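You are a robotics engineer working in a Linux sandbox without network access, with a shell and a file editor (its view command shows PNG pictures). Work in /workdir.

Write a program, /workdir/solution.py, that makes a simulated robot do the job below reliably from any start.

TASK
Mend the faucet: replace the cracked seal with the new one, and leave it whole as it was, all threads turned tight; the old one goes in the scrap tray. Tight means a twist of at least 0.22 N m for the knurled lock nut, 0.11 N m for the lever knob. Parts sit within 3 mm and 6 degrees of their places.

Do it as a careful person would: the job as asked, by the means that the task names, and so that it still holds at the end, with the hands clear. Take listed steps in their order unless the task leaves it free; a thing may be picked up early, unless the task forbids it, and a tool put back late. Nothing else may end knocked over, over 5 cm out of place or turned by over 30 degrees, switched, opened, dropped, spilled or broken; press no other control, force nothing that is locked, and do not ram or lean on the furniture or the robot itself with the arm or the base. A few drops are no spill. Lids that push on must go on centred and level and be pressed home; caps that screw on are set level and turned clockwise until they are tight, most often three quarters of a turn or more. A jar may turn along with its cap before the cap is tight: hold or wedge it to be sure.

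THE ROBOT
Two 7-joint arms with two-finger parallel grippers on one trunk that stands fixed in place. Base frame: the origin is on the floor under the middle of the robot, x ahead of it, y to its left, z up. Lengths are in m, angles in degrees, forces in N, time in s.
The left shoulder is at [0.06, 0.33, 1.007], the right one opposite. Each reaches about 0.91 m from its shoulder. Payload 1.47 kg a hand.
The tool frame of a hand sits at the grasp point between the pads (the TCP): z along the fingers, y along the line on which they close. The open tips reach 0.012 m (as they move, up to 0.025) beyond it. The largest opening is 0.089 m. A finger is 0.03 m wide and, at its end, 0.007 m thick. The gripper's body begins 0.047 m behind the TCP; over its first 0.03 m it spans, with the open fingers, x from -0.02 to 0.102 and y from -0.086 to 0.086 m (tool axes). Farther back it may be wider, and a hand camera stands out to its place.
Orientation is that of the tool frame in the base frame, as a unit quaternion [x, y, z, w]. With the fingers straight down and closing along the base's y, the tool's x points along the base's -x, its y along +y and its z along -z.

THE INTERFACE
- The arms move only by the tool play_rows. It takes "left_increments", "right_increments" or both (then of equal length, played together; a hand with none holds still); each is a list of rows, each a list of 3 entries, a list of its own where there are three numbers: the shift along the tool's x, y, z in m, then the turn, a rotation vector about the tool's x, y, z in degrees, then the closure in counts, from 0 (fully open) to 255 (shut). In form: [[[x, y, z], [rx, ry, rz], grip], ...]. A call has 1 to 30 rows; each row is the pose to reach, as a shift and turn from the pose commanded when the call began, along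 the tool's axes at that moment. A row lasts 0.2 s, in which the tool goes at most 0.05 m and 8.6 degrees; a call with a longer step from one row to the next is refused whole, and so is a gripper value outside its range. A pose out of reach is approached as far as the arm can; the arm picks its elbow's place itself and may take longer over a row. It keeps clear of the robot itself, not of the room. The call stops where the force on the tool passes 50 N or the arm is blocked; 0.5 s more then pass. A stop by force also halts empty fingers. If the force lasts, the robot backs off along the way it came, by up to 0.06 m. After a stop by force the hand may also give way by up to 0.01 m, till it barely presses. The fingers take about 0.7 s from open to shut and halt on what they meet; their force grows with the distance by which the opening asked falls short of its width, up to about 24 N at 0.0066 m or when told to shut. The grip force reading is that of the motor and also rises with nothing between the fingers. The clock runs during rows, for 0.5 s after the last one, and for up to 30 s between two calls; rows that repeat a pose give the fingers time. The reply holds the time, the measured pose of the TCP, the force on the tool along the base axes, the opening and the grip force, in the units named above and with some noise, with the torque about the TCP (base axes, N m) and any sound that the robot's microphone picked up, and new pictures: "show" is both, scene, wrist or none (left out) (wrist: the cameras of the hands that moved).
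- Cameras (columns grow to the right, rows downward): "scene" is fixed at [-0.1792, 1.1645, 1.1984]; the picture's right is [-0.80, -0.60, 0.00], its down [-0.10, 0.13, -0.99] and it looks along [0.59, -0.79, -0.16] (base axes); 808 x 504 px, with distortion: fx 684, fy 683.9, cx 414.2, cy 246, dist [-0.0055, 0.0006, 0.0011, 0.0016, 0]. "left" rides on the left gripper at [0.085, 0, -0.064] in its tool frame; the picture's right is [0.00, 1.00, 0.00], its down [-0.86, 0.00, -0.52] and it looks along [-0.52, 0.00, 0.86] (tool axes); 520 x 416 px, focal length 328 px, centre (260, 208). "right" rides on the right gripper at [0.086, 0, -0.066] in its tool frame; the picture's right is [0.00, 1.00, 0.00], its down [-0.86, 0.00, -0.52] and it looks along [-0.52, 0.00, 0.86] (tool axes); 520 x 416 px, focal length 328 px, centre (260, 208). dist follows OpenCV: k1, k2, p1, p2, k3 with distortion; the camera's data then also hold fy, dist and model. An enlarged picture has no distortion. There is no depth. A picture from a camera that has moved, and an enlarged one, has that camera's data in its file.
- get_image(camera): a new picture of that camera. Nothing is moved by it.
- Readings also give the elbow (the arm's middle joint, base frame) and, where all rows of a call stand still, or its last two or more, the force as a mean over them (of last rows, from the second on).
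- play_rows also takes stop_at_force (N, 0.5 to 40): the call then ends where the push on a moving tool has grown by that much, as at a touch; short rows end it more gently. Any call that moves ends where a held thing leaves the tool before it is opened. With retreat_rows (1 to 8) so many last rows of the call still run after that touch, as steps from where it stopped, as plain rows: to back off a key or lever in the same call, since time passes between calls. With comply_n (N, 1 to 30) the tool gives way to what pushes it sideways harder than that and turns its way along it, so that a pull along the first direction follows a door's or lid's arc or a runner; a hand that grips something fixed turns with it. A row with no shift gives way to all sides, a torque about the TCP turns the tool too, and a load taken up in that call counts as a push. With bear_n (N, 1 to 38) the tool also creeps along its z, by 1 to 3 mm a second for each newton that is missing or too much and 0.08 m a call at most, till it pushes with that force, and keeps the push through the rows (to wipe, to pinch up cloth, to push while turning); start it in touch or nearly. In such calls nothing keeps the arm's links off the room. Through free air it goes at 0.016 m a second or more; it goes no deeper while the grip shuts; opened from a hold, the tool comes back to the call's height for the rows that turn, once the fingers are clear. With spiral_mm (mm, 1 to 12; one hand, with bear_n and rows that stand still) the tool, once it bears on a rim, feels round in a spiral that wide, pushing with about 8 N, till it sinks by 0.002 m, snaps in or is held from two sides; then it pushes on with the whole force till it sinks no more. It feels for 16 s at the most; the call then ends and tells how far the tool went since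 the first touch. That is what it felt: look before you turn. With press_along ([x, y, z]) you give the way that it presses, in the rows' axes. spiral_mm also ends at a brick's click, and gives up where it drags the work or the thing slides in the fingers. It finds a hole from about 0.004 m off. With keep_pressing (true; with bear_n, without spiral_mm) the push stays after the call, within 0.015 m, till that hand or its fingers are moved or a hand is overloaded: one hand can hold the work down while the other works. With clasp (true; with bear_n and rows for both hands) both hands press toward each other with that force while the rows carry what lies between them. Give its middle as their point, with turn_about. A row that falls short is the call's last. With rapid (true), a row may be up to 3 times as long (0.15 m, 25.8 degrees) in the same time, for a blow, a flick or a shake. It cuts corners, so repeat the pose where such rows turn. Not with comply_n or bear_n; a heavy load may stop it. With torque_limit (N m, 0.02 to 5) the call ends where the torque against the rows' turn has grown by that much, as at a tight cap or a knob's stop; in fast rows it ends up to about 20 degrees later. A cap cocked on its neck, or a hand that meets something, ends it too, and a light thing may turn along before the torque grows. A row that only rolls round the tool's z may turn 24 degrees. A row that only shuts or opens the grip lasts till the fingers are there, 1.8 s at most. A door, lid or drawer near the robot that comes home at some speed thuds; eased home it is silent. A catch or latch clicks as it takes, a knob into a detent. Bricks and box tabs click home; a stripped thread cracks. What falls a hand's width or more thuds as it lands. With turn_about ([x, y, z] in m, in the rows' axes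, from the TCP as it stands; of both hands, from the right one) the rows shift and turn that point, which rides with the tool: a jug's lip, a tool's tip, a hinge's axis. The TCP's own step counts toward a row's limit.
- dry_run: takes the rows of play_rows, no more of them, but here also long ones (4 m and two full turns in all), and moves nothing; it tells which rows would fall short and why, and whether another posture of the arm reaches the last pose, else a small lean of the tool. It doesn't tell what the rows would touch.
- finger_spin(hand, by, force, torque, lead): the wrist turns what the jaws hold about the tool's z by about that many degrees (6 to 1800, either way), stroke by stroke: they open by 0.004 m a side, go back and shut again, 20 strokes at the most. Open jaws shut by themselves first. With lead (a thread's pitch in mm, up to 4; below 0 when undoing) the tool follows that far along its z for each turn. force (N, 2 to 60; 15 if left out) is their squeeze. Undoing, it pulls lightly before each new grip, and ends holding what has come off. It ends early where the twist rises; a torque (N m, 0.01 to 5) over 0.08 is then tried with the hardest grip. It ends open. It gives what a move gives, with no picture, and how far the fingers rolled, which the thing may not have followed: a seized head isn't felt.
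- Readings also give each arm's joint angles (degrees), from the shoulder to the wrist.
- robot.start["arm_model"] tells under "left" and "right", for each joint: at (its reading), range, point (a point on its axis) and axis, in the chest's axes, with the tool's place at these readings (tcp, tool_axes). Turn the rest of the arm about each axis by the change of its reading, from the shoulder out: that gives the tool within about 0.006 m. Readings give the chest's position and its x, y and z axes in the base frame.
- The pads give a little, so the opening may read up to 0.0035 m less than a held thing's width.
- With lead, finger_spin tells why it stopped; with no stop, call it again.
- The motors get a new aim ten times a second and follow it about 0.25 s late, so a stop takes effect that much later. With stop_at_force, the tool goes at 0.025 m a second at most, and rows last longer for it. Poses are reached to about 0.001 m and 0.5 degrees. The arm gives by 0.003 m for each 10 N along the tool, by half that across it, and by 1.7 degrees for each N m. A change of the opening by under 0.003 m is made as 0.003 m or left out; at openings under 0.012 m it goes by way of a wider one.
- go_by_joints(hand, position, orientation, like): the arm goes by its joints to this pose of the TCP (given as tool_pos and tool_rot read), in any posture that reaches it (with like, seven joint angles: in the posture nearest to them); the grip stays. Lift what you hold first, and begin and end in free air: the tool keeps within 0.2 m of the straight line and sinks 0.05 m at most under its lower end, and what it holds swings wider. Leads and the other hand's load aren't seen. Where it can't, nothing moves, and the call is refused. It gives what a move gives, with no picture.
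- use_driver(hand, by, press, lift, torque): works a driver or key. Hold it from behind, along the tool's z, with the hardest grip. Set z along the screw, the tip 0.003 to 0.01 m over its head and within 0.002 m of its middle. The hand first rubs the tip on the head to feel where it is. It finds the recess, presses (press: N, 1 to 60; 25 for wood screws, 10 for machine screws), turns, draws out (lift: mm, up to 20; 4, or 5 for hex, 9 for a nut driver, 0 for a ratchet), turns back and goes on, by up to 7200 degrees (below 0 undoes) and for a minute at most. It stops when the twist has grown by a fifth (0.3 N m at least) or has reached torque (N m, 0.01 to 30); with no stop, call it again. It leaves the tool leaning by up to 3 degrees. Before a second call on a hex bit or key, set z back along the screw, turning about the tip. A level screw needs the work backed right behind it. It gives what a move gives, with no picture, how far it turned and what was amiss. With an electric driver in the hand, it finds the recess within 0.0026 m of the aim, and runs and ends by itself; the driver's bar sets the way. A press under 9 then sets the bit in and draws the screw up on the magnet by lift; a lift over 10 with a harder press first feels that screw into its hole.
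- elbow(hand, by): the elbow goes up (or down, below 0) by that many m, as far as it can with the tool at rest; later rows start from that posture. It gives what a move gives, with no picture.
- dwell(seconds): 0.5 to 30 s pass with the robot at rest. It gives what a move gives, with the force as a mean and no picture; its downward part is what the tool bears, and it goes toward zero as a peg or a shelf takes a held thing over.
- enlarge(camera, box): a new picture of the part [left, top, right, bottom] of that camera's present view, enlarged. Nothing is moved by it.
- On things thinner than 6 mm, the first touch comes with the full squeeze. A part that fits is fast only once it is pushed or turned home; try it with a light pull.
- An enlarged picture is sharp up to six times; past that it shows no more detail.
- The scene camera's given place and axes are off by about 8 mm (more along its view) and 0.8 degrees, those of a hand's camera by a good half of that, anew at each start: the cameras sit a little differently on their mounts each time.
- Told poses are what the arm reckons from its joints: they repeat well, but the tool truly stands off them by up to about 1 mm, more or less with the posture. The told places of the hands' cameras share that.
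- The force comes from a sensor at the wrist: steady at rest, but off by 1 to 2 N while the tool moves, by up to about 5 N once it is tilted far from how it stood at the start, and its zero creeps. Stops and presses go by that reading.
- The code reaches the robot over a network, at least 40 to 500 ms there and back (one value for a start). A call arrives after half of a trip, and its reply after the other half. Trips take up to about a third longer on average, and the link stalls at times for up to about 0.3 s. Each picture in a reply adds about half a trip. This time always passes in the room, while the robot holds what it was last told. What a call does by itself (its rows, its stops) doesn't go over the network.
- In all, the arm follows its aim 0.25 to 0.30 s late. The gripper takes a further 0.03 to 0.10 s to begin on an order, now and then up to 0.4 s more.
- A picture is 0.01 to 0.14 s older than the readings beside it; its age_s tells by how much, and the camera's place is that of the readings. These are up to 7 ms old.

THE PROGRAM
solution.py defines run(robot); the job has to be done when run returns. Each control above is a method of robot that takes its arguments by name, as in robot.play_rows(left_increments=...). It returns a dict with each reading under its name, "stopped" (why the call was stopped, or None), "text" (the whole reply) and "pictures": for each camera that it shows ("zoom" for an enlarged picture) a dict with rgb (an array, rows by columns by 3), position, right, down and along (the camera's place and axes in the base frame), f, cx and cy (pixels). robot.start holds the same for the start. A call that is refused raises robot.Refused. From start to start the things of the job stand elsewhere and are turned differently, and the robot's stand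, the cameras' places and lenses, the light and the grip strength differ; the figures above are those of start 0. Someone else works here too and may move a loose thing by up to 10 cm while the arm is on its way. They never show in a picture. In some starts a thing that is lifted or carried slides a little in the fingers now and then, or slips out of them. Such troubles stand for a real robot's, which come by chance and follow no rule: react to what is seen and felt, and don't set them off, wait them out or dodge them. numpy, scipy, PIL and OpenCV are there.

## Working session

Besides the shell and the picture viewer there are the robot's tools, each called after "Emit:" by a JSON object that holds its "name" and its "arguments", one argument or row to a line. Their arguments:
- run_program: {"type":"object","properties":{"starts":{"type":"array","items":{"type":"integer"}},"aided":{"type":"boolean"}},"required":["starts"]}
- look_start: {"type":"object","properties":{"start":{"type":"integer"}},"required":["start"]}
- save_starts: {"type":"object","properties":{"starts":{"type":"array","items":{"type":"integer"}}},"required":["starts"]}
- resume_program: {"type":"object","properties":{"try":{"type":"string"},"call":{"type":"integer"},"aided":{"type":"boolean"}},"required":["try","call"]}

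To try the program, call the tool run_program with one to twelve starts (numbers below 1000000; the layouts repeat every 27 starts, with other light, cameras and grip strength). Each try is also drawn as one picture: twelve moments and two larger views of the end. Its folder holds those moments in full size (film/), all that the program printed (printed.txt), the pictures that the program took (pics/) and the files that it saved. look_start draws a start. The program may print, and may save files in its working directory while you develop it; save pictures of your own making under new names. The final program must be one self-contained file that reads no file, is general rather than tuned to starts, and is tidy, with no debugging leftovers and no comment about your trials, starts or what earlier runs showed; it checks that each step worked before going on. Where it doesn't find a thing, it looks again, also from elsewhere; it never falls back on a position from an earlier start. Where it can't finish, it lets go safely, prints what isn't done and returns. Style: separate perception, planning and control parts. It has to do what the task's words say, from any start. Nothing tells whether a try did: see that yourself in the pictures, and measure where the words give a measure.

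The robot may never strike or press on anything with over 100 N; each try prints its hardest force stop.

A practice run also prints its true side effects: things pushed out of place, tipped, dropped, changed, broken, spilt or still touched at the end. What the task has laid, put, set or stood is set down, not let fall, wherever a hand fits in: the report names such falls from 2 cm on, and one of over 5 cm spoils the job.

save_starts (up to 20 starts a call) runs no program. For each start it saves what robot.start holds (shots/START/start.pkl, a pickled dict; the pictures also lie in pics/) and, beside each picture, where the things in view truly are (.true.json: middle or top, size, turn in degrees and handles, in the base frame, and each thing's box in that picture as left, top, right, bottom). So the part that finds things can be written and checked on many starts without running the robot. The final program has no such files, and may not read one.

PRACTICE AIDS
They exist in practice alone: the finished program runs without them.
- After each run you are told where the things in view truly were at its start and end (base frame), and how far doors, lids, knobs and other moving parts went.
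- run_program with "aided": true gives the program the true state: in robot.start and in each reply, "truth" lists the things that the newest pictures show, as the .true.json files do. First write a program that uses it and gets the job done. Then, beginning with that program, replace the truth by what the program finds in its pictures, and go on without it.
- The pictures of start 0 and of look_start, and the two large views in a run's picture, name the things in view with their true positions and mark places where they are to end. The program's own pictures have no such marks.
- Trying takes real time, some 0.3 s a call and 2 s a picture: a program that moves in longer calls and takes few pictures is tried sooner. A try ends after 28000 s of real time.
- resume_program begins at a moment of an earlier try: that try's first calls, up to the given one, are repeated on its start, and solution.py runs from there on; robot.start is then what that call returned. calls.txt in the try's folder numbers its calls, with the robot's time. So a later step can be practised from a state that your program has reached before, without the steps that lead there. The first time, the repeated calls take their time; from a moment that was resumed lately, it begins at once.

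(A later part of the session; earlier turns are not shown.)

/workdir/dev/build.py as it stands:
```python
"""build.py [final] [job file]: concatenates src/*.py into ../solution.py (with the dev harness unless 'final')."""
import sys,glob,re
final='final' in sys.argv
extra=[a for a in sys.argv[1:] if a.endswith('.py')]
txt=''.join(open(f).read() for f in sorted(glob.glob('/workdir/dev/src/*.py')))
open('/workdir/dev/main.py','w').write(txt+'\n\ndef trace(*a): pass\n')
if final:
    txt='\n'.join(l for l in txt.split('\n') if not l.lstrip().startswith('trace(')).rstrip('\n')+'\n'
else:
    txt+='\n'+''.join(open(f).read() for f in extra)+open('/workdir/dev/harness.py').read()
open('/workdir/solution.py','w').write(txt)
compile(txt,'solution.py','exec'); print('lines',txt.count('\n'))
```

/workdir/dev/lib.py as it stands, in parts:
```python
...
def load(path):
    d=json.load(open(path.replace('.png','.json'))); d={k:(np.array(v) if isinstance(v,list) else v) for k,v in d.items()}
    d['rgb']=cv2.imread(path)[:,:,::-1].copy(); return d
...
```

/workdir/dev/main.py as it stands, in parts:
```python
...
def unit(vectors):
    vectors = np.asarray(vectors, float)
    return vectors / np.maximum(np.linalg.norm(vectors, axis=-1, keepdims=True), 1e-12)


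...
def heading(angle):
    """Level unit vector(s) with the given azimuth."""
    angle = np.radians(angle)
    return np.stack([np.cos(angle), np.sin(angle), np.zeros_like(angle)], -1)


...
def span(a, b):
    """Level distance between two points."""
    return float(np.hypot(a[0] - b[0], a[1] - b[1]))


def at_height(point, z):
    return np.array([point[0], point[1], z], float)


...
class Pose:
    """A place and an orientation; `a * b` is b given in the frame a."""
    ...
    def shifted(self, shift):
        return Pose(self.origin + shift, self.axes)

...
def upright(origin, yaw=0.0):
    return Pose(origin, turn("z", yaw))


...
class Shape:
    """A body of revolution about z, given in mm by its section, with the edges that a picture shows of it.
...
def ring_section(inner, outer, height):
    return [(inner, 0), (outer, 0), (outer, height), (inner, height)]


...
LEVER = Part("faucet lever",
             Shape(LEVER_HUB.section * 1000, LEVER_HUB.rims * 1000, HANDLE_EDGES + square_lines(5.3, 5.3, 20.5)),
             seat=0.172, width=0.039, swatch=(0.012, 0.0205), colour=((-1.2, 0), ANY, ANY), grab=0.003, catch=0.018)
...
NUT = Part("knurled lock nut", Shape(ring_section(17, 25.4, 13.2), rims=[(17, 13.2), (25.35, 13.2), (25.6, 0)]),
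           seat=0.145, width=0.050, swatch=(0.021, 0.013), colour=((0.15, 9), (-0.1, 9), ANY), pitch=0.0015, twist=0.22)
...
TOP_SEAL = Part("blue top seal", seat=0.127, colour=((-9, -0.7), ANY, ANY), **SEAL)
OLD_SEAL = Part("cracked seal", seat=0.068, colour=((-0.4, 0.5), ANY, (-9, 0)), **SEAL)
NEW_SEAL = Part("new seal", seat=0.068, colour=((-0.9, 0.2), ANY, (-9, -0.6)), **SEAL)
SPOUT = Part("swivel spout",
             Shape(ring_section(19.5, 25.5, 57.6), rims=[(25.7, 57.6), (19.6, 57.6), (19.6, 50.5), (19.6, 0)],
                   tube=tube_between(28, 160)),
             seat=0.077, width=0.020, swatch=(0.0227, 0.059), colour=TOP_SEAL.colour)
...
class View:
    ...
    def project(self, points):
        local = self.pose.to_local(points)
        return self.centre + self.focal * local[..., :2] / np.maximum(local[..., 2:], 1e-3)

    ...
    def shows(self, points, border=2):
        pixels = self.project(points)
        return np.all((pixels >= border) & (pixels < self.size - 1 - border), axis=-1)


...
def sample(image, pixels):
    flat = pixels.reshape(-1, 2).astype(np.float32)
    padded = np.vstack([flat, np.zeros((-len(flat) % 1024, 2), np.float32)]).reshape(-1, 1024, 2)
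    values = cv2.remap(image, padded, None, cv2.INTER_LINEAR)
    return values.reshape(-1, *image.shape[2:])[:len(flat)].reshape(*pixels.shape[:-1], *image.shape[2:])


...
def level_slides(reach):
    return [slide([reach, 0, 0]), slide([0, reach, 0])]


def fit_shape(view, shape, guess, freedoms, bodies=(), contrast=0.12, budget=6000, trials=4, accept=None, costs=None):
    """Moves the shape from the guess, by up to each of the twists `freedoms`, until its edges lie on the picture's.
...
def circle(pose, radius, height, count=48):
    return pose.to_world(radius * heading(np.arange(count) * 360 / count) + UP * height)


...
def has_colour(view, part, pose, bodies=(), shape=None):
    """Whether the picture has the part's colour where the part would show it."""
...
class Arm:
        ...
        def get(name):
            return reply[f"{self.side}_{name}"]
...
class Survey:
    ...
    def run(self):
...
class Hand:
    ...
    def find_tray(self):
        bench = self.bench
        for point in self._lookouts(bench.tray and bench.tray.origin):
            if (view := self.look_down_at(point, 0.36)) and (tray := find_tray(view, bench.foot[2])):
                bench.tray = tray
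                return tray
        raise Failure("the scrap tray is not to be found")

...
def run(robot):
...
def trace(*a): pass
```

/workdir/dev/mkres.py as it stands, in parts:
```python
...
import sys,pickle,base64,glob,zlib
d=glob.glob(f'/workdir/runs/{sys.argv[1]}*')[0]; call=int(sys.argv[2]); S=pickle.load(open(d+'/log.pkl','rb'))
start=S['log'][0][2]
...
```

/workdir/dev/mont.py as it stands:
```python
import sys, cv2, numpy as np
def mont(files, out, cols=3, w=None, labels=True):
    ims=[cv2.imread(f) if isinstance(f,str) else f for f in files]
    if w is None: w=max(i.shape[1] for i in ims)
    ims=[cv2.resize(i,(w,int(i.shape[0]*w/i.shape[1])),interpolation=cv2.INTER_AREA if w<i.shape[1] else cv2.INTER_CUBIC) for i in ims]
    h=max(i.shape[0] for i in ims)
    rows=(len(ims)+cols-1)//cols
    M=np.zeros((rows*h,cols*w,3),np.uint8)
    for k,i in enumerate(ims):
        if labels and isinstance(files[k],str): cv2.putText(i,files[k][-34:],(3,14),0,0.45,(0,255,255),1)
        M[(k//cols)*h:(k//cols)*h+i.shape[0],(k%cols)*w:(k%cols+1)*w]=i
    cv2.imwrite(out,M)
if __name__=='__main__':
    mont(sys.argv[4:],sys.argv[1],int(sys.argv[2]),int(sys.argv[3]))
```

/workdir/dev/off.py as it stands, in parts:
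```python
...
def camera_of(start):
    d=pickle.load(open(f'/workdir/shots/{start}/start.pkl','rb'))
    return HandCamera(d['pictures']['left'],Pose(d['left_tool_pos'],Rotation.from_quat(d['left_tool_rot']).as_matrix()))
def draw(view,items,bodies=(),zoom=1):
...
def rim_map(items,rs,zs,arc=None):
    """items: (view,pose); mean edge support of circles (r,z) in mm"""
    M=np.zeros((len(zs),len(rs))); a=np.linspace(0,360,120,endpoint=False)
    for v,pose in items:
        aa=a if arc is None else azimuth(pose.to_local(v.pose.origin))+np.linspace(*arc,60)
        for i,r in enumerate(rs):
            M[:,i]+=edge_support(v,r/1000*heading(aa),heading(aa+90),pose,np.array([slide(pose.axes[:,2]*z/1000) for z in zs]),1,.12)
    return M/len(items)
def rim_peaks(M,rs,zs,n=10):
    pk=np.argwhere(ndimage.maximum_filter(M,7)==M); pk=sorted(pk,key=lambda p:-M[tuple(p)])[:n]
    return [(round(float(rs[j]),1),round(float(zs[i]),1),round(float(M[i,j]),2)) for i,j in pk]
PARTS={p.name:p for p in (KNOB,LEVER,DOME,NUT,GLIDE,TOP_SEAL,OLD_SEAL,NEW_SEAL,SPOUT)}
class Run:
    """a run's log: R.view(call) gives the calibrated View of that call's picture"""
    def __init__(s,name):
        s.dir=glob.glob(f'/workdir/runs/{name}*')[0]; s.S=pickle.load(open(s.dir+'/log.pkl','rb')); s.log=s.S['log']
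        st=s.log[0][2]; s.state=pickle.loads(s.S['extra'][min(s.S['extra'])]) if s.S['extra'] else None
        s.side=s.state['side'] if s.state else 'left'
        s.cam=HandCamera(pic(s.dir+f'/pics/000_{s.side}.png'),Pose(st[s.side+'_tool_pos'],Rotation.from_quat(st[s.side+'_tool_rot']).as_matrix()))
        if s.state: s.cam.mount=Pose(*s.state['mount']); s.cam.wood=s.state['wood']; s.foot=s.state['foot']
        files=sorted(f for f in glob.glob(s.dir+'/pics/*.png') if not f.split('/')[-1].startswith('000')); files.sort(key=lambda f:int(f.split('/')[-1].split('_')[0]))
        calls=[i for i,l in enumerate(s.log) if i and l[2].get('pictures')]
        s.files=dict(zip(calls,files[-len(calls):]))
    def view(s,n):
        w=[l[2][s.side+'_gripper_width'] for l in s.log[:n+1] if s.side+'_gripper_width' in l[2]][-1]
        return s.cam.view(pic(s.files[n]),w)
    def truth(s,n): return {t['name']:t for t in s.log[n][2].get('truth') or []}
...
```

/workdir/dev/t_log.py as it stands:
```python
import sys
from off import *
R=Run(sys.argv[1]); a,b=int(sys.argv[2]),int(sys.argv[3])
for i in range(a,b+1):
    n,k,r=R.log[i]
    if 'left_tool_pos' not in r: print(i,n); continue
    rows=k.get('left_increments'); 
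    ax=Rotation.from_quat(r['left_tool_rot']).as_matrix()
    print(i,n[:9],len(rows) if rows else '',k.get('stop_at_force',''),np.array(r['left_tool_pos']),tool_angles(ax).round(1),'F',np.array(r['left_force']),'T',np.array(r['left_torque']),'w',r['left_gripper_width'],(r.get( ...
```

```bash
cd /workdir; sec(){ awk -v a="===== $2" 'index($0,a){f=1;print;next} /=====/{if(f)exit} f' runs/$1/trace.txt | cut -c1-170; }; sec 040_start12 "take off the faucet lever"; sec 040_start11 "take off the knurled" | tail -22; sec 040_start8 "take off the lever knob" | tail -28 | grep -v "grip lever"; grep -h "free after" runs/040*/trace.txt | awk '{printf "%s ", $NF}'
```

```text
[136 242s] ===== take off the faucet lever
[141 251s] at [0.6697 0.1102 0.9956] [-91.1  -0.3  -0.2] [ 28.4  39.6 -15.4  57.2   9.6  84.6 -75.6]
[144 256s] grip faucet lever 0.0389 [ 0.3  0.2 -0.4]
      TRUE faucet lever [0.67  0.078 0.923] yaw -90.0 tilt 0
[145 256s] held faucet lever [0.0005 0.0004 0.0268] change [ 0.7857 -0.3746  0.2957] [0.  0.8 0. ] 0.5365 world <[0.6691 0.1096 0.9132] yaw -91.0 lean 0.8>
      TRUE faucet lever [0.67  0.079 0.965] yaw -90.0 tilt 0
[147 258s] held faucet lever [0.0004 0.0004 0.0269] change [ 0.6197 -0.339   0.2135] [0. 1. 0.] 0.5424 world <[0.6689 0.1103 0.9555] yaw -91.0 lean 1.0>
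[154 272s] at [0.678  0.3579 0.8432] [2.6 0.2 0.2] [ 21.9  40.2 -32.2  87.1  23.4  59.3 -13.6]
      TRUE faucet lever [0.71  0.361 0.827] yaw 4.0 tilt 0
[155 272s] park faucet lever <[0.6775 0.3584 0.7409] yaw 2.7 lean 0.0> 0
      STOP[157] stopped in row 7 (left hand): the held thing left the tool; the commanded pose is now the measured one
[157 275s] down [ 0.103  0.331 17.2  ]
      TRUE faucet lever [0.718 0.349 0.751] yaw -4.0 tilt 0
[161 279s] lying faucet lever <[0.6867 0.3511 0.7409] yaw -3.7 lean 0.0> 0.5638 True [-0.561  -0.1251 -0.2312]
      TRUE blue top seal [0.67  0.21  0.872] yaw -88.0 tilt 1
      TRUE glide ring [0.67  0.21  0.881] yaw -88.0 tilt 1
      TRUE knurled lock nut [0.67  0.21  0.899] yaw -92.0 tilt 0
      TRUE cracked seal [0.67  0.21  0.813] yaw -89.0 tilt 0
[275 543s] held knurled lock nut [0.0013 0.0003 0.025 ] change [ 0.4788 -0.6295 -0.4334] [0. 0. 0.] 0.6539 world <[0.6706 0.2098 0.8934] yaw 78.9 lean 0.3>
[282 556s] at [0.6703 0.211  0.9955] [-11.4   0.2   0.3] [17.3 30.8 -9.1 70.7  4.6 78.7 -2.8]
[283 556s] on post knurled lock nut [ 0.1662 -0.5667  7.8803] 0.6469 [ 0.6526  0.4931 -0.4784]
[285 563s] at [0.6704 0.2111 0.9953] [-101.2    0.1    0.2] [  7.   30.6   5.8  70.7  -2.9  78.6 -88.6]
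[289 570s] grip knurled lock nut 0.0516 [-0.3  0.2  0.3]
[295 582s] grip knurled lock nut 0.0516 [-0.1  0.2  0.3]
[303 598s] grip knurled lock nut 0.0516 [-0.3  0.3  0.1]
[305 604s] free after 3
      TRUE knurled lock nut [0.67  0.212 0.905] yaw 88.0 tilt 0
[306 604s] held knurled lock nut [-0.      0.0003  0.018 ] change [-0.1245 -0.6157  6.3475] [-0.   0.5 -0. ] 0.5787 world <[0.6704 0.2111 0.8993] yaw 79.0 lean 0.4>
      TRUE knurled lock nut [0.671 0.212 0.969] yaw 88.0 tilt 0
[308 608s] held knurled lock nut [-0.      0.0003  0.018 ] change [-0.1483 -0.6024  6.3693] [-0.   0.5 -0. ] 0.6153 world <[0.6704 0.2113 0.9619] yaw 78.9 lean 0.4>
[315 622s] at [0.5183 0.4419 0.8413] [13.7  0.3 -0.2] [ 16.3  12.  -30.6 126.6   9.3  43.1  -6.9]
      TRUE knurled lock nut [0.519 0.442 0.83 ] yaw 22.0 tilt 0
[316 622s] park knurled lock nut <[0.5184 0.4426 0.7413] yaw 13.8 lean 0.0> 0.07611
[318 628s] down [ 0.0005  0.1839 -1.8   ]
      TRUE knurled lock nut [0.519 0.442 0.746] yaw 22.0 tilt 0
[322 632s] lying knurled lock nut <[0.5198 0.4429 0.7413] yaw 14.0 lean 0.0> 0.6334 True [ 0.627   0.4703 -0.633 ]
      TRUE lever knob [0.67  0.16  0.946] yaw -89.0 tilt 0
[82 150s] held lever knob [-0.0002 -0.0005  0.0297] change [ 0.0908  0.4637 -0.0778] [0.  0.6 0. ] 0.2617 world <[0.6697 0.1605 0.9354] yaw 74.7 lean 0.8>
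[89 163s] at [0.6699 0.159  0.995 ] [-15.6   0.2   0. ] [ 35.   36.9 -31.4  65.5  18.4  82.   -9.2]
[90 163s] on post lever knob [-0.0036 -0.1513  3.0254] 0.5467 [ 0.5867 -1.0205 -1.1252]
[92 168s] at [0.6699 0.1593 0.9945] [-105.5    0.2    0.3] [ 26.2  34.5 -16.8  65.9   9.8  80.7 -94.8]
[119 217s] free after 4
      TRUE lever knob [0.67  0.16  0.948] yaw -89.0 tilt 0
[120 217s] held lever knob [-0.0019 -0.0003  0.0271] change [-1.398   0.1005  1.5495] [-0.   0.8 -0. ] 0.2106 world <[0.6697 0.1592 0.9359] yaw 74.8 lean 0.6>
[127 229s] at [0.6704 0.159  0.9945] [-15.7  -0.    0.1] [ 33.6  36.9 -29.2  64.9  17.1  82.3  -8.7]
[128 229s] on post lever knob [-0.0138 -0.285   5.3935] 0.5299 [ 0.5548 -0.9922 -1.2494]
[130 235s] at [0.6696 0.1596 0.9943] [-105.8   -0.1    0.2] [ 25.1  34.2 -14.9  66.2   8.3  80.4 -94.4]
[143 258s] free after 2
      TRUE lever knob [0.67  0.159 0.954] yaw -89.0 tilt 0
[144 258s] held lever knob [-0.0015 -0.      0.027 ] change [-1.9485  0.0084  1.6749] [-0.  -1.2 -0. ] 0.2329 world <[0.6698 0.1578 0.9398] yaw 74.4 lean 1.2>
      TRUE lever knob [0.67  0.159 0.97 ] yaw -89.0 tilt 0
[146 260s] held lever knob [ 0.0003 -0.0001  0.0243] change [-0.1631  0.1155  4.3244] [0. 0. 0.] 0.2467 world <[0.67   0.1597 0.9585] yaw 74.4 lean 0.2>
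[150 270s] at [0.5177 0.1515 0.8435] [-21.3  -0.2  -0.3] [ 53.5  16.3 -33.5 121.4  12.7  45.8  -9.2]
      TRUE lever knob [0.518 0.152 0.83 ] yaw 175.0 tilt 0
[151 270s] park lever knob <[0.518  0.1514 0.7398] yaw -21.3 lean 0.0> 0.09675
[153 274s] down [ 0.3719 -0.9106 -3.5   ]
      TRUE lever knob [0.518 0.151 0.75 ] yaw 173.0 tilt 0
[158 280s] lying lever knob <[0.5172 0.1507 0.7398] yaw -21.2 lean 0.0> 0.444 True [ 0.7401 -1.0981 -0.9334]
4 8 13 12 13 5 8 6 7 4 2 6 10 3 12 6 7 12 13 12 13 10 2 13 13 11 2 4 8 6 7 6 4 2 13 12 13 
```

```bash
cd /workdir/dev; python3 - <<'E'
from off import *
fs=[]
for r,c in (('040_start2',541),('040_start2',613),('040_start5',288),('040_start11',306),('040_start8',120),('040_start8',146),('040_start4',134),('040_start0',125)):
    R=Run(r+'/'[:0]) if r!='040_start1' else None
    c=min(R.files,key=lambda k:abs(k-c)); fs.append(R.files[c]); print(r,c)
import subprocess; subprocess.run(['python3','mont.py','m.png','4','420']+fs)
E
```

```text
040_start2 541
040_start2 613
040_start5 288
040_start11 306
040_start8 120
040_start8 146
040_start4 134
040_start0 125
```

View /workdir/dev/m.png

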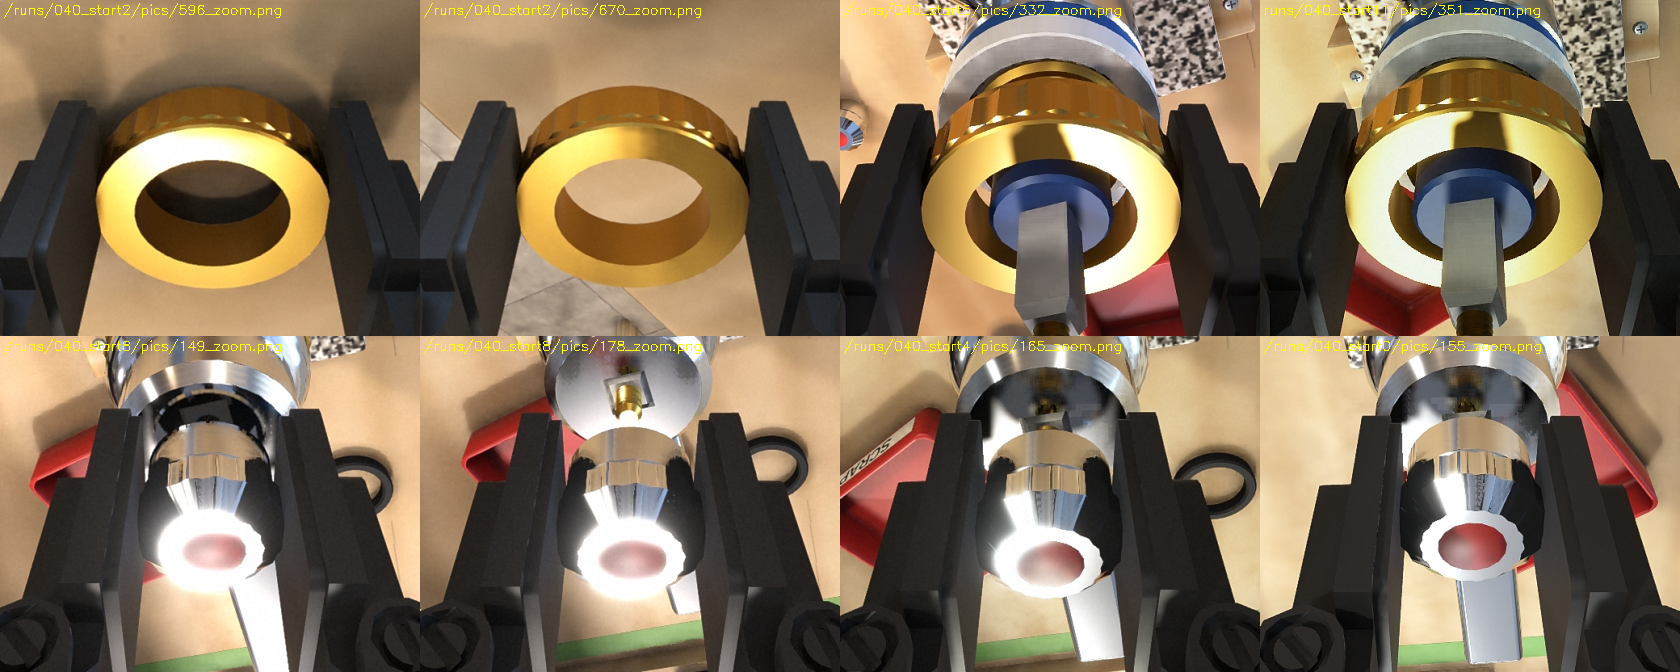

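```bash
cd /workdir/dev; python3 t_log.py 040_start8 50 90 | cut -c1-150; python3 t_log.py 040_start12 154 161 | cut -c1-150
```

```text
50 play_rows 2  [0.6705 0.159  0.962 ] [74.2 -0.   0.3] F [-0.2 -0.2  0.1] T [ 0.01 -0.03 -0.01] w 0.04 
51 play_rows 9  [0.6705 0.1592 0.9623] [-106.3   -0.1    0.1] F [ 0.2 -0.1 -0.5] T [ 0.    0.02 -0.01] w 0.04 
52 play_rows 3  [0.6692 0.1587 0.962 ] [-105.4    0.3   -0.1] F [ 0.2 -0.1  0.2] T [0.   0.03 0.  ] w 0.04 
53 play_rows 3  [0.6693 0.1587 0.9619] [-105.4    0.3   -0.1] F [0.3 0.  0. ] T [ 0.    0.05 -0.01] w 0.04 
54 play_rows 2  [0.6699 0.1594 0.9606] [-105.7    0.1   -0.1] F [-0.9  0.3 -0.5] T [ 0.07 -0.07 -0.01] w 0.0265 
55 play_rows 12  [0.6701 0.1604 0.961 ] [74.6 -0.3  0. ] F [-0.9  3.3  0. ] T [-0.03 -0.09 -0.02] w 0.0265 
56 play_rows 6 6 [0.67   0.1604 0.961 ] [74.8 -0.2  0.1] F [1.9 2.  0.3] T [ 0.03 -0.01  0.01] w 0.0265 stopped in row 6 (
57 play_rows 2  [0.67   0.1587 0.9611] [74.3 -0.2 -0. ] F [ 0.  -0.2  0.1] T [ 0.02 -0.01 -0.01] w 0.04 
58 play_rows 9  [0.6697 0.1578 0.9613] [-106.    -0.2   -0.1] F [ 0.   0.2 -0.1] T [-0.05  0.02 -0.01] w 0.04 
59 play_rows 3  [0.6698 0.1605 0.9623] [-105.1    0.2   -0.3] F [ 0.1 -0.1 -0.3] T [0.02 0.01 0.  ] w 0.04 
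60 play_rows 3  [0.6703 0.1602 0.962 ] [-105.6    0.5    0.1] F [ 0.   0.  -0.3] T [-0.02 -0.01  0.  ] w 0.04 
61 play_rows 2  [0.67   0.1598 0.9618] [-105.7    0.1    0.3] F [-1.  -0.5  0. ] T [-0.04 -0.01  0.  ] w 0.0269 
62 play_rows 12  [0.6702 0.16   0.9623] [74.6 -0.1  0.1] F [ 0.2 -0.2  0.1] T [ 0.05 -0.02  0.01] w 0.0265 
63 play_rows 6 6 [0.6702 0.16   0.9623] [74.5 -0.1  0.1] F [-1.  -0.2 -0.1] T [0.05 0.01 0.  ] w 0.0265 stopped in row 6 (
64 play_rows 2  [0.6702 0.16   0.9623] [74.5 -0.   0.2] F [-0.2 -0.1 -0.1] T [ 0.01 -0.02 -0.01] w 0.04 
65 play_rows 9  [0.6702 0.1597 0.9622] [-105.8   -0.     0.2] F [-0.3 -0.6 -0.1] T [ 0.08 -0.04  0.  ] w 0.04 
66 play_rows 3  [0.6703 0.1599 0.9622] [-105.7   -0.     0.2] F [-0.1 -0.2 -0.4] T [ 0.03 -0.01 -0.01] w 0.04 
67 play_rows 2  [0.67  0.16  0.963] [-105.7    0.    -0. ] F [-1.   0.2 -0.3] T [-0.01  0.01 -0.02] w 0.0269 
68 play_rows 12  [0.67   0.16   0.9635] [74.8 -0.1  0.1] F [-0.1 -0.3  0. ] T [ 0.03 -0.01  0.01] w 0.0269 
69 play_rows 6 6 [0.67   0.16   0.9635] [74.6 -0.1  0.1] F [-0.8 -0.3 -1.6] T [0.04 0.02 0.01] w 0.0269 stopped in row 6 (
70 play_rows 2  [0.67   0.16   0.9635] [74.6 -0.1  0.1] F [-0.3 -0.2 -0.2] T [ 0.02 -0.05  0.  ] w 0.04 
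71 play_rows 9  [0.6704 0.1595 0.9647] [-105.7    0.    -0. ] F [-0.1 -0.2  0. ] T [ 0.02 -0.01 -0.01] w 0.0405 
72 play_rows 3  [0.67   0.1592 0.9628] [-105.4    0.    -0.2] F [-0.2 -0.2 -0.2] T [ 0.02 -0.02  0.  ] w 0.04 
73 play_rows 2  [0.6698 0.1593 0.9629] [-105.4    0.    -0.2] F [-1.1  0.2  0.2] T [0.02 0.02 0.01] w 0.0265 
74 play_rows 12  [0.6699 0.1606 0.9634] [74.6  0.1 -0.2] F [-1.3  2.6  1. ] T [-0.06 -0.08  0.02] w 0.0265 
75 play_rows 6 6 [0.6699 0.1606 0.9634] [74.8  0.2 -0.3] F [2.9 1.4 0. ] T [ 0.03 -0.05  0.01] w 0.0265 stopped in row 6 (
76 play_rows 2  [0.6694 0.1592 0.9631] [74.3 -0.3 -0. ] F [ 0.1 -0.1 -0.3] T [ 0.01  0.01 -0.01] w 0.04 
77 play_rows 9  [0.6697 0.1588 0.9629] [-105.8    0.1    0.1] F [ 0.4 -0.1 -0.6] T [0.01 0.04 0.  ] w 0.04 
78 play_rows 3  [0.6699 0.1591 0.9642] [-105.5   -0.     0.2] F [ 0.3 -0.3  0.1] T [0.04 0.03 0.02] w 0.04 
79 play_rows 2  [0.6699 0.1592 0.9644] [-105.5    0.    -0. ] F [-0.4 -0.1  0.1] T [0.03 0.01 0.  ] w 0.0269 
80 play_rows 12  [0.6702 0.1606 0.965 ] [74.7 -0.2 -0. ] F [-0.8  2.2  2.4] T [ 0.07 -0.01 -0.03] w 0.0269 
81 play_rows 6 6 [0.6702 0.1606 0.9651] [74.7 -0.2 -0. ] F [ 1.3  2.1 -4.3] T [ 0.01 -0.18  0.01] w 0.0269 
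82 enlarge
83 play_rows 3 10 [0.6703 0.1604 0.9652] [74.9  0.1  0.5] F [ 3.3  1.2 -0.1] T [ 0.06  0.01 -0.01] w 0.0265 stopped in row 3 (
84 play_rows 2  [0.6703 0.1604 0.9652] [75.   0.1  0.5] F [ 0.  -0.2  0.2] T [ 0.02 -0.01 -0.01] w 0.04 
85 play_rows 3  [0.67   0.1598 0.9897] [74.3 -0.1  0.1] F [-0.1  0.  -0.2] T [-0.01 -0.02 -0.01] w 0.04 
86 play_rows 3  [0.6698 0.1597 0.9894] [74.8 -0.1  0.1] F [-0.1  0.1 -0.4] T [-0.03 -0.03 -0.02] w 0.0405 
87 play_rows 3  [0.6698 0.1596 0.9893] [74.7  0.1  0.7] F [ 0.1  0.3 -0.2] T [-0.05  0.01 -0.01] w 0.04 
88 play_rows 3  [0.6706 0.1598 0.994 ] [74.7  0.1  0.7] F [-0.2 -0.1 -0.3] T [ 0.   -0.03 -0.01] w 0.04 
89 play_rows 18  [0.6699 0.159  0.995 ] [-15.6   0.2   0. ] F [-0.1 -0.3 -0.1] T [ 0.04 -0.01  0.  ] w 0.0405 
90 enlarge
154 play_rows 3  [0.678  0.3579 0.8432] [2.6 0.2 0.2] F [ 0.1  0.  -1.4] T [-0.01  0.02  0.  ] w 0.0389 
155 get_image
156 play_rows 3  [0.6772 0.359  0.8002] [2.6 0.2 0.2] F [-0.1  0.  -1.3] T [ 0.   -0.01  0.01] w 0.0389 
157 play_rows 21 2.5 [0.6777 0.3587 0.7852] [2.6 0.2 0.2] F [ 0.3  0.4 -0.1] T [-0.05  0.03  0.  ] w 0.0 stopped in row 7 (
158 play_rows 2  [0.6783 0.3587 0.7861] [2.6 0.3 0.2] F [-0.3  0.2 -0.5] T [-0.04 -0.04  0.  ] w 0.0553 
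159 play_rows 3  [0.6779 0.3585 0.8265] [2.6 0.3 0.2] F [ 0.   0.  -0.5] T [0.   0.   0.01] w 0.0553 
160 play_rows 3  [0.678  0.3586 0.8264] [2.6 0.3 0.2] F [ 0.   0.  -0.4] T [0.   0.   0.01] w 0.0553 
161 enlarge
```

```bash
cd /workdir; sec(){ awk -v a="===== $2" 'index($0,a){f=1;print;next} /=====/{if(f)exit} f' runs/$1/trace.txt | cut -c1-150; }; sec 040_start2 "put back the knurled" | grep -E "lying|TRUE knurled|held|lowered" | head -24; cd dev; cat > t_err.py <<'E'
import sys
from off import *
# error of every 'lying' fit against truth
import collections
E=collections.defaultdict(list)
for d in sorted(glob.glob('/workdir/runs/'+sys.argv[1]+'*')):
    S=pickle.load(open(d+'/log.pkl','rb'))
    for l in open(d+'/trace.txt'):
        m=re.match(r'\[(\d+) \d+s\] lying (.*?) <\[(.*?)\] yaw (\S+) .*> (\S+) (True|False)',l)
        if not m or m[2]=='cracked seal': continue
        T={t['name']:t for t in S['log'][int(m[1])][2].get('truth') or []}.get(m[2])
        if T is None or T['centre'][2]>.76: continue
        p=np.array(m[3].split(),float)
        if m[2]=='faucet lever': p=p+.0315*heading(float(m[4]))
        e=(p-T['centre'])[:2]*1000; E[m[2]].append((np.linalg.norm(e),float(m[5]),d.split('_')[-1],int(m[1])))
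for k,v in E.items():
    a=np.array([x[:2] for x in v]); print(k,len(v),'err med/90%',np.percentile(a[:,0],[50,90]).round(1),'score 10/50%',np.percentile(a[:,1],[10,50]).round(2),[(round(x[0],1),*x[1:]) for x in v if x[0]>2.5][:9])
E
python3 t_err.py 040
```

```text
[530 887s] lying knurled lock nut <[0.5317 0.4294 0.7406] yaw 12.1 lean 0.0> 0.2452 True [ 0.6551  0.3747 -0.6651]
[535 892s] lying knurled lock nut <[0.5323 0.43   0.7406] yaw 12.1 lean 0.0> 0.2883 True [ 0.7136  0.3898 -0.7001]
      TRUE knurled lock nut [0.523 0.428 0.747] yaw 72.0 tilt 0
[541 901s] held knurled lock nut [-0.0058  0.0004  0.0234] change [-5.6754 -0.3904  0.6398] [-0. -5. -0.] 0.2346 world <[0.5269 0.4285 0.7412] yaw 11.
      TRUE knurled lock nut [0.523 0.428 0.796] yaw 72.0 tilt 0
[543 902s] held knurled lock nut [-0.0001 -0.0002  0.0241] change [ 0.0148  0.2143 -0.0133] [0.  1.3 0. ] 0.2092 world <[0.5318 0.4301 0.7903] yaw 11.
      TRUE knurled lock nut [0.531 0.441 0.822] yaw 73.0 tilt 0
      TRUE knurled lock nut [0.531 0.441 0.746] yaw 73.0 tilt 0
[551 912s] lying knurled lock nut <[0.5396 0.4434 0.7406] yaw 13.4 lean 0.0> 0.3186 True [ 0.7133  0.3974 -0.6867]
[556 918s] lying knurled lock nut <[0.5394 0.4432 0.7406] yaw 13.4 lean 0.0> 0.3016 True [ 0.7568  0.404  -0.6853]
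      TRUE knurled lock nut [0.531 0.441 0.747] yaw 73.0 tilt 0
[562 926s] held knurled lock nut [-0.0059  0.0004  0.0235] change [-5.854  -0.4002  0.4694] [-0.  -3.8 -0. ] 0.2796 world <[0.5337 0.4416 0.741 ] yaw 
      TRUE knurled lock nut [0.531 0.441 0.796] yaw 73.0 tilt 0
[565 929s] held knurled lock nut [-0.0037  0.0002  0.0212] change [-3.7026 -0.1616  2.7747] [-0.  -3.9 -0. ] 0.2215 world <[0.5365 0.4424 0.7933] yaw 
      TRUE knurled lock nut [0.515 0.425 0.82 ] yaw 72.0 tilt 0
      TRUE knurled lock nut [0.515 0.425 0.746] yaw 72.0 tilt 0
[574 940s] lying knurled lock nut <[0.5236 0.4273 0.7406] yaw 12.2 lean 0.0> 0.2991 True [ 0.6776  0.3644 -0.712 ]
[579 946s] lying knurled lock nut <[0.5242 0.4272 0.7406] yaw 12.2 lean 0.0> 0.2803 True [ 0.6783  0.3617 -0.6762]
      TRUE knurled lock nut [0.515 0.425 0.747] yaw 72.0 tilt 0
[587 957s] held knurled lock nut [-0.007   0.0003  0.0248] change [-6.3301 -0.2826 -0.0669] [ 0.  -4.4  0. ] 0.2573 world <[0.518  0.4258 0.7404] yaw 
      TRUE knurled lock nut [0.515 0.425 0.796] yaw 72.0 tilt 0
[589 958s] held knurled lock nut [-0.0006  0.0007  0.0247] change [ 0.0342 -0.6901 -0.0218] [-0.   1.7 -0. ] 0.2044 world <[0.5237 0.4265 0.7901] yaw 
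      TRUE knurled lock nut [0.515 0.425 0.822] yaw 72.0 tilt 0
      TRUE knurled lock nut [0.515 0.425 0.746] yaw 72.0 tilt 0
new seal 36 err med/90% [  1.4 579.2] score 10/50% [0.35 0.7 ] [(5.0, 0.7922, 'start10', 36), (2.8, 0.8012, 'start12', 38), (2.6, 0.8173, 'start5', 36), (445.1, 0.0, 'start8', 504), (585.6, 0.3447, 'start8', 510), (572.9, 0.1626, 'start8', 519), (666.6, 0.383, 'start8', 524), (652.6, 0.103, 'start8', 533), (655.9, 0.4482, 'start8', 541)]
lever knob 22 err med/90% [0.9 2. ] score 10/50% [0.42 0.46] [(71.2, 0.0, 'start1', 678)]
faucet lever 20 err med/90% [0.7 1.4] score 10/50% [0.49 0.54] []
dome cover 20 err med/90% [0.9 1.8] score 10/50% [0.49 0.57] []
knurled lock nut 32 err med/90% [1.2 9.2] score 10/50% [0.28 0.6 ] [(8.3, 0.3352, 'start10', 307), (8.1, 0.2452, 'start2', 530), (8.8, 0.2883, 'start2', 535), (8.9, 0.3186, 'start2', 551), (8.7, 0.3016, 'start2', 556), (8.9, 0.2991, 'start2', 574), (9.5, 0.2803, 'start2', 579), (9.2, 0.2774, 'start2', 598), (9.4, 0.263, 'start2', 603)]
glide ring 20 err med/90% [0.9 1.8] score 10/50% [0.69 0.71] [(2.8, 0.6944, 'start9', 481)]
```

```bash
cd /workdir/dev; python3 build.py >/dev/null; sed -i "s|s.dir=glob.glob(f'/workdir/runs/{name}\*')\[0\]|s.dir=(glob.glob(f'/workdir/runs/{name}')+glob.glob(f'/workdir/runs/{name}*'))[0]|" off.py; sed -i "s|d=glob.glob(f'/workdir/runs/{sys.argv\[1\]}\*')\[0\]|d=glob.glob(f'/workdir/runs/{sys.argv[1]}')[0]|" mkres.py
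cat > t_nut.py <<'E'
import sys
from off import *
import dataclasses
items=[]
for d in sorted(glob.glob('/workdir/runs/040*')):
    R=Run(d.split('/')[-1])
    for l in open(d+'/trace.txt'):
        m=re.match(r'\[(\d+) \d+s\] lying (knurled lock nut) <',l)
        if m:
            T=R.truth(int(m[1]))[m[2]]; items.append((R.view(int(m[1])),Pose(at_height(T['centre'],R.foot[2])),d[-7:],m[1]))
print(len(items))
rs=np.arange(14,28,.2); zs=np.arange(-3,16,.2)
good=[(v,fit_shape(v,NUT.shape,p,level_slides(.003)).pose) for v,p,*_ in items[::2]]
print(rim_peaks(rim_map(good,rs,zs),rs,zs,8))
for name,rims in (('old',[(17, 13.2), (25.35, 13.2), (25.6, 0)]),('new',[(17, 13.2), (25.35, 13.2), (25.6, 0),(17,0)])):
    sh=Shape(ring_section(17,25.4,13.2),rims); out=[]
    for v,p,*_ in items:
        a=fit_shape(v,sh,p,level_slides(.003)); away=unit((p.origin-v.pose.origin)*[1,1,0])
        b=max((fit_shape(v,sh,p.shifted(s*away*.009),level_slides(.004)) for s in (-1,1)),key=lambda f:f.score)
        c=fit_shape(v,sh,p.shifted(np.array([.004,-.003,0])),level_slides(.018))
        out.append((a.score,b.score,span(c.pose.origin,p.origin)*1000))
    out=np.array(out); print(name,'true',np.percentile(out[:,0],[0,50]).round(2),'false',np.percentile(out[:,1],[50,100]).round(2),'err',np.sort(out[:,2])[-8:].round(1))
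E
python3 t_nut.py
```

```text
32
[(17.0, 13.2, 0.77), (25.4, 13.4, 0.67), (26.8, 11.0, 0.47), (14.0, 6.4, 0.38), (16.6, 2.2, 0.35), (19.2, -2.2, 0.35), (26.0, 0.6, 0.32), (22.6, 4.8, 0.32)]
old true [0.55 0.63] false [0.25 0.54] err [1.2 1.2 1.2 1.3 1.3 1.4 1.8 2.1]
new true [0.53 0.6 ] false [0.23 0.52] err [1.2 1.2 1.2 1.3 1.3 1.3 1.8 2.1]
```

```bash
cd /workdir/dev; cat > t_col.py <<'E'
import sys
from off import *
import collections
C=collections.defaultdict(list)
for d in sorted(glob.glob('/workdir/runs/040*')+glob.glob('/workdir/runs/039*')):
    R=Run(d.split('/')[-1])
    for n in R.files:
        if n<35: continue
        T=R.truth(n); v=None
        for name,part in PARTS.items():
            t=T.get(name)
            if not t or part in (SPOUT,TOP_SEAL,OLD_SEAL) or abs(t['centre'][2]-.74-part.shape.height/2)>.002: continue
            v=v or R.view(n); p=upright(at_height(t['centre'],R.foot[2]),t['yaw'])
            if part is LEVER: p=p.shifted(-.0315*heading(t['yaw']))
            if v.pose.origin[2]<.86 or not v.shows(circle(p,part.shape.radius+.012,0)).all(): continue
            f=fit_shape(v,part.shape,p,level_slides(.004)); v.colour=None
            if f.score<.3: continue
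            ok=has_colour(v,part,f.pose)
            if v.colour is not None: C[name].append((*v.colour,ok,f.score))
for k,v in C.items():
    a=np.array(v); print(k,len(a),'rejected',int((a[:,3]==0).sum()),PARTS[k].colour); print(np.percentile(a[:,[0,1,2,4]],[0,3,50,97,100],axis=0).T.round(2))
E
python3 t_col.py
```

```text
lever knob 146 rejected 0 ((-9, 9), (-9, -0.2), (-9, 9))
[[-0.25  0.56  0.71  0.85  0.93]
 [-1.24 -1.23 -1.07 -0.86 -0.26]
 [-1.12 -1.01 -0.87 -0.72  0.22]
 [ 0.33  0.37  0.46  0.58  0.6 ]]
faucet lever 77 rejected 1 ((-1.2, 0), (-9, 9), (-9, 9))
[[-0.65 -0.58 -0.44 -0.34  0.2 ]
 [-0.17 -0.16 -0.12 -0.08  0.05]
 [-0.31 -0.24 -0.09  0.87  0.97]
 [ 0.3   0.34  0.48  0.58  0.63]]
dome cover 81 rejected 0 ((-1.2, 0), (-9, 9), (-9, 9))
[[-0.5  -0.49 -0.42 -0.39 -0.35]
 [-0.16 -0.15 -0.12 -0.09 -0.09]
 [-0.7  -0.6  -0.35  0.01  0.14]
 [ 0.31  0.33  0.57  0.67  0.69]]
knurled lock nut 59 rejected 13 ((0.15, 9), (-0.1, 9), (-9, 9))
[[-0.44 -0.37  0.62  0.72  0.75]
 [-0.11 -0.02  0.44  0.51  0.55]
 [-0.67 -0.62 -0.19  0.71  1.1 ]
 [ 0.36  0.45  0.62  0.71  0.74]]
glide ring 38 rejected 0 ((-0.9, -0.1), (-9, 9), (-0.5, 9))
[[-0.45 -0.45 -0.39 -0.36 -0.36]
 [-0.14 -0.13 -0.09 -0.05 -0.04]
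 [ 0.17  0.2   0.29  0.43  0.45]
 [ 0.66  0.67  0.71  0.76  0.79]]
new seal 83 rejected 1 ((-0.9, 0.2), (-9, 9), (-9, -0.6))
[[-1.47 -0.44 -0.36 -0.27 -0.17]
 [-0.17 -0.14 -0.11 -0.08 -0.07]
 [-1.35 -1.27 -1.14 -0.93 -0.83]
 [ 0.34  0.5   0.73  0.82  0.83]]
```

```bash
cd /workdir/dev; cat > t_col2.py <<'E'
from off import *
for d in sorted(glob.glob('/workdir/runs/040*')+glob.glob('/workdir/runs/039*')):
    R=Run(d.split('/')[-1])
    for n in R.files:
        if n<35: continue
        T=R.truth(n); v=None
        for name,part in PARTS.items():
            t=T.get(name)
            if not t or part not in (NUT,LEVER,NEW_SEAL) or abs(t['centre'][2]-.74-part.shape.height/2)>.002: continue
            v=v or R.view(n); p=upright(at_height(t['centre'],R.foot[2]),t['yaw'])
            if part is LEVER: p=p.shifted(-.0315*heading(t['yaw']))
            if v.pose.origin[2]<.86 or not v.shows(circle(p,part.shape.radius+.012,0)).all(): continue
            f=fit_shape(v,part.shape,p,level_slides(.004)); v.colour=None
            if f.score>.3 and not has_colour(v,part,f.pose) and v.colour is not None:
                print(d[-11:],n,name,v.colour.round(2),np.median(sample(v.rgb,v.project(circle(f.pose,*part.swatch))),axis=0).round(),round(f.score,2))
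E
python3 t_col2.py
```

```text
/039_start1 634 knurled lock nut [-0.36 -0.02  0.54] [64. 60. 63.] 0.72
/039_start6 321 new seal [-1.47 -0.12 -0.83] [41. 47. 64.] 0.34
/039_start6 586 knurled lock nut [-0.37 -0.11  0.31] [125. 110.  87.] 0.64
/039_start6 671 faucet lever [ 0.2   0.05 -0.05] [100.  80.  51.] 0.3
/040_start1 478 knurled lock nut [-0.35 -0.02  0.53] [73. 62. 63.] 0.74
040_start10 307 knurled lock nut [-0.34  0.06  0.4 ] [255. 242. 211.] 0.68
/040_start2 530 knurled lock nut [0.08 0.36 0.61] [254. 239. 139.] 0.69
/040_start2 535 knurled lock nut [-0.37  0.04  0.6 ] [254. 254. 222.] 0.69
/040_start2 551 knurled lock nut [-0.44 -0.03  0.56] [255. 254. 238.] 0.7
/040_start2 556 knurled lock nut [-0.33  0.05  0.66] [248. 244. 209.] 0.7
/040_start2 574 knurled lock nut [-0.16  0.24  0.68] [254. 252. 177.] 0.7
/040_start2 579 knurled lock nut [-0.1   0.27  0.66] [254. 250. 168.] 0.69
/040_start2 598 knurled lock nut [0.01 0.42 0.63] [254. 253. 148.] 0.68
/040_start2 603 knurled lock nut [0.05 0.39 0.63] [254. 245. 143.] 0.66
/040_start8 492 knurled lock nut [0.06 0.43 0.4 ] [255. 253. 151.] 0.7
```

```bash
cd /workdir/dev; cat > t_moved.py <<'E'
import sys
from off import *
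for d in sorted(sum((glob.glob('/workdir/runs/'+a+'*') for a in sys.argv[1:]),[])):
    S=pickle.load(open(d+'/log.pkl','rb')); last={}; held={}
    for i,(n,k,r) in enumerate(S['log']):
        if 'left_tool_pos' in r:
            for name,(p,j) in last.items():
                if np.linalg.norm(p-r['left_tool_pos'])<.06: held[name]=i
        for t in (r.get('truth') or []) if r.get('pictures') else []:
            if 'centre' not in t or t['name'] not in list(PARTS)+['scrap tray']: continue
            p=np.array(t['centre']); o=last.get(t['name'])
            if o is not None and p[2]<.77 and o[0][2]<.77 and span(p,o[0])>.003 and held.get(t['name'],-1)<o[1]: print(d.split('/')[-1],t['name'],o,'->',p,i,'t',S['log'][i-1][2].get('t'),round(span(p,o[0]),3))
            last[t['name']]=(p,i)
E
python3 t_moved.py 039 040; grep -n "678" -B12 ../runs/040_start1/trace.txt | grep -A12 "=====" | cut -c1-150 | tail -8
```

```text
039_start3 faucet lever (array([0.748, 0.307, 0.751]), 703) -> [0.794 0.339 0.751] 709 t 1310.7 0.056
040_start1 lever knob (array([0.518, 0.151, 0.75 ]), 672) -> [0.495 0.083 0.75 ] 678 t 1232.4 0.072
248:[554 929s] held knurled lock nut [-0.0007 -0.0002  0.0241] change [-0.2991  0.1813 -0.6356] [-0.  0. -0.] 0.6527 world <[0.6784 0.4069 0.7903] yaw
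--
290-      TRUE faucet lever [0.523 0.032 0.801] yaw -47.0 tilt 0
--
299-[672 1223s] ===== put back the lever knob
300-[677 1232s] at [0.5181 0.1506 0.8288] [-21.4   0.   -0.1] [ 14.1  15.3   7.5 122.3  -2.8  42.5   2. ]
301-      TRUE lever knob [0.495 0.083 0.75 ] yaw -175.0 tilt 0
302:[678 1232s] lying lever knob <[0.5183 0.1503 0.7402] yaw -21.1 lean 0.0> 0 False [ 0.0466  0.0156 -0.0647]
```

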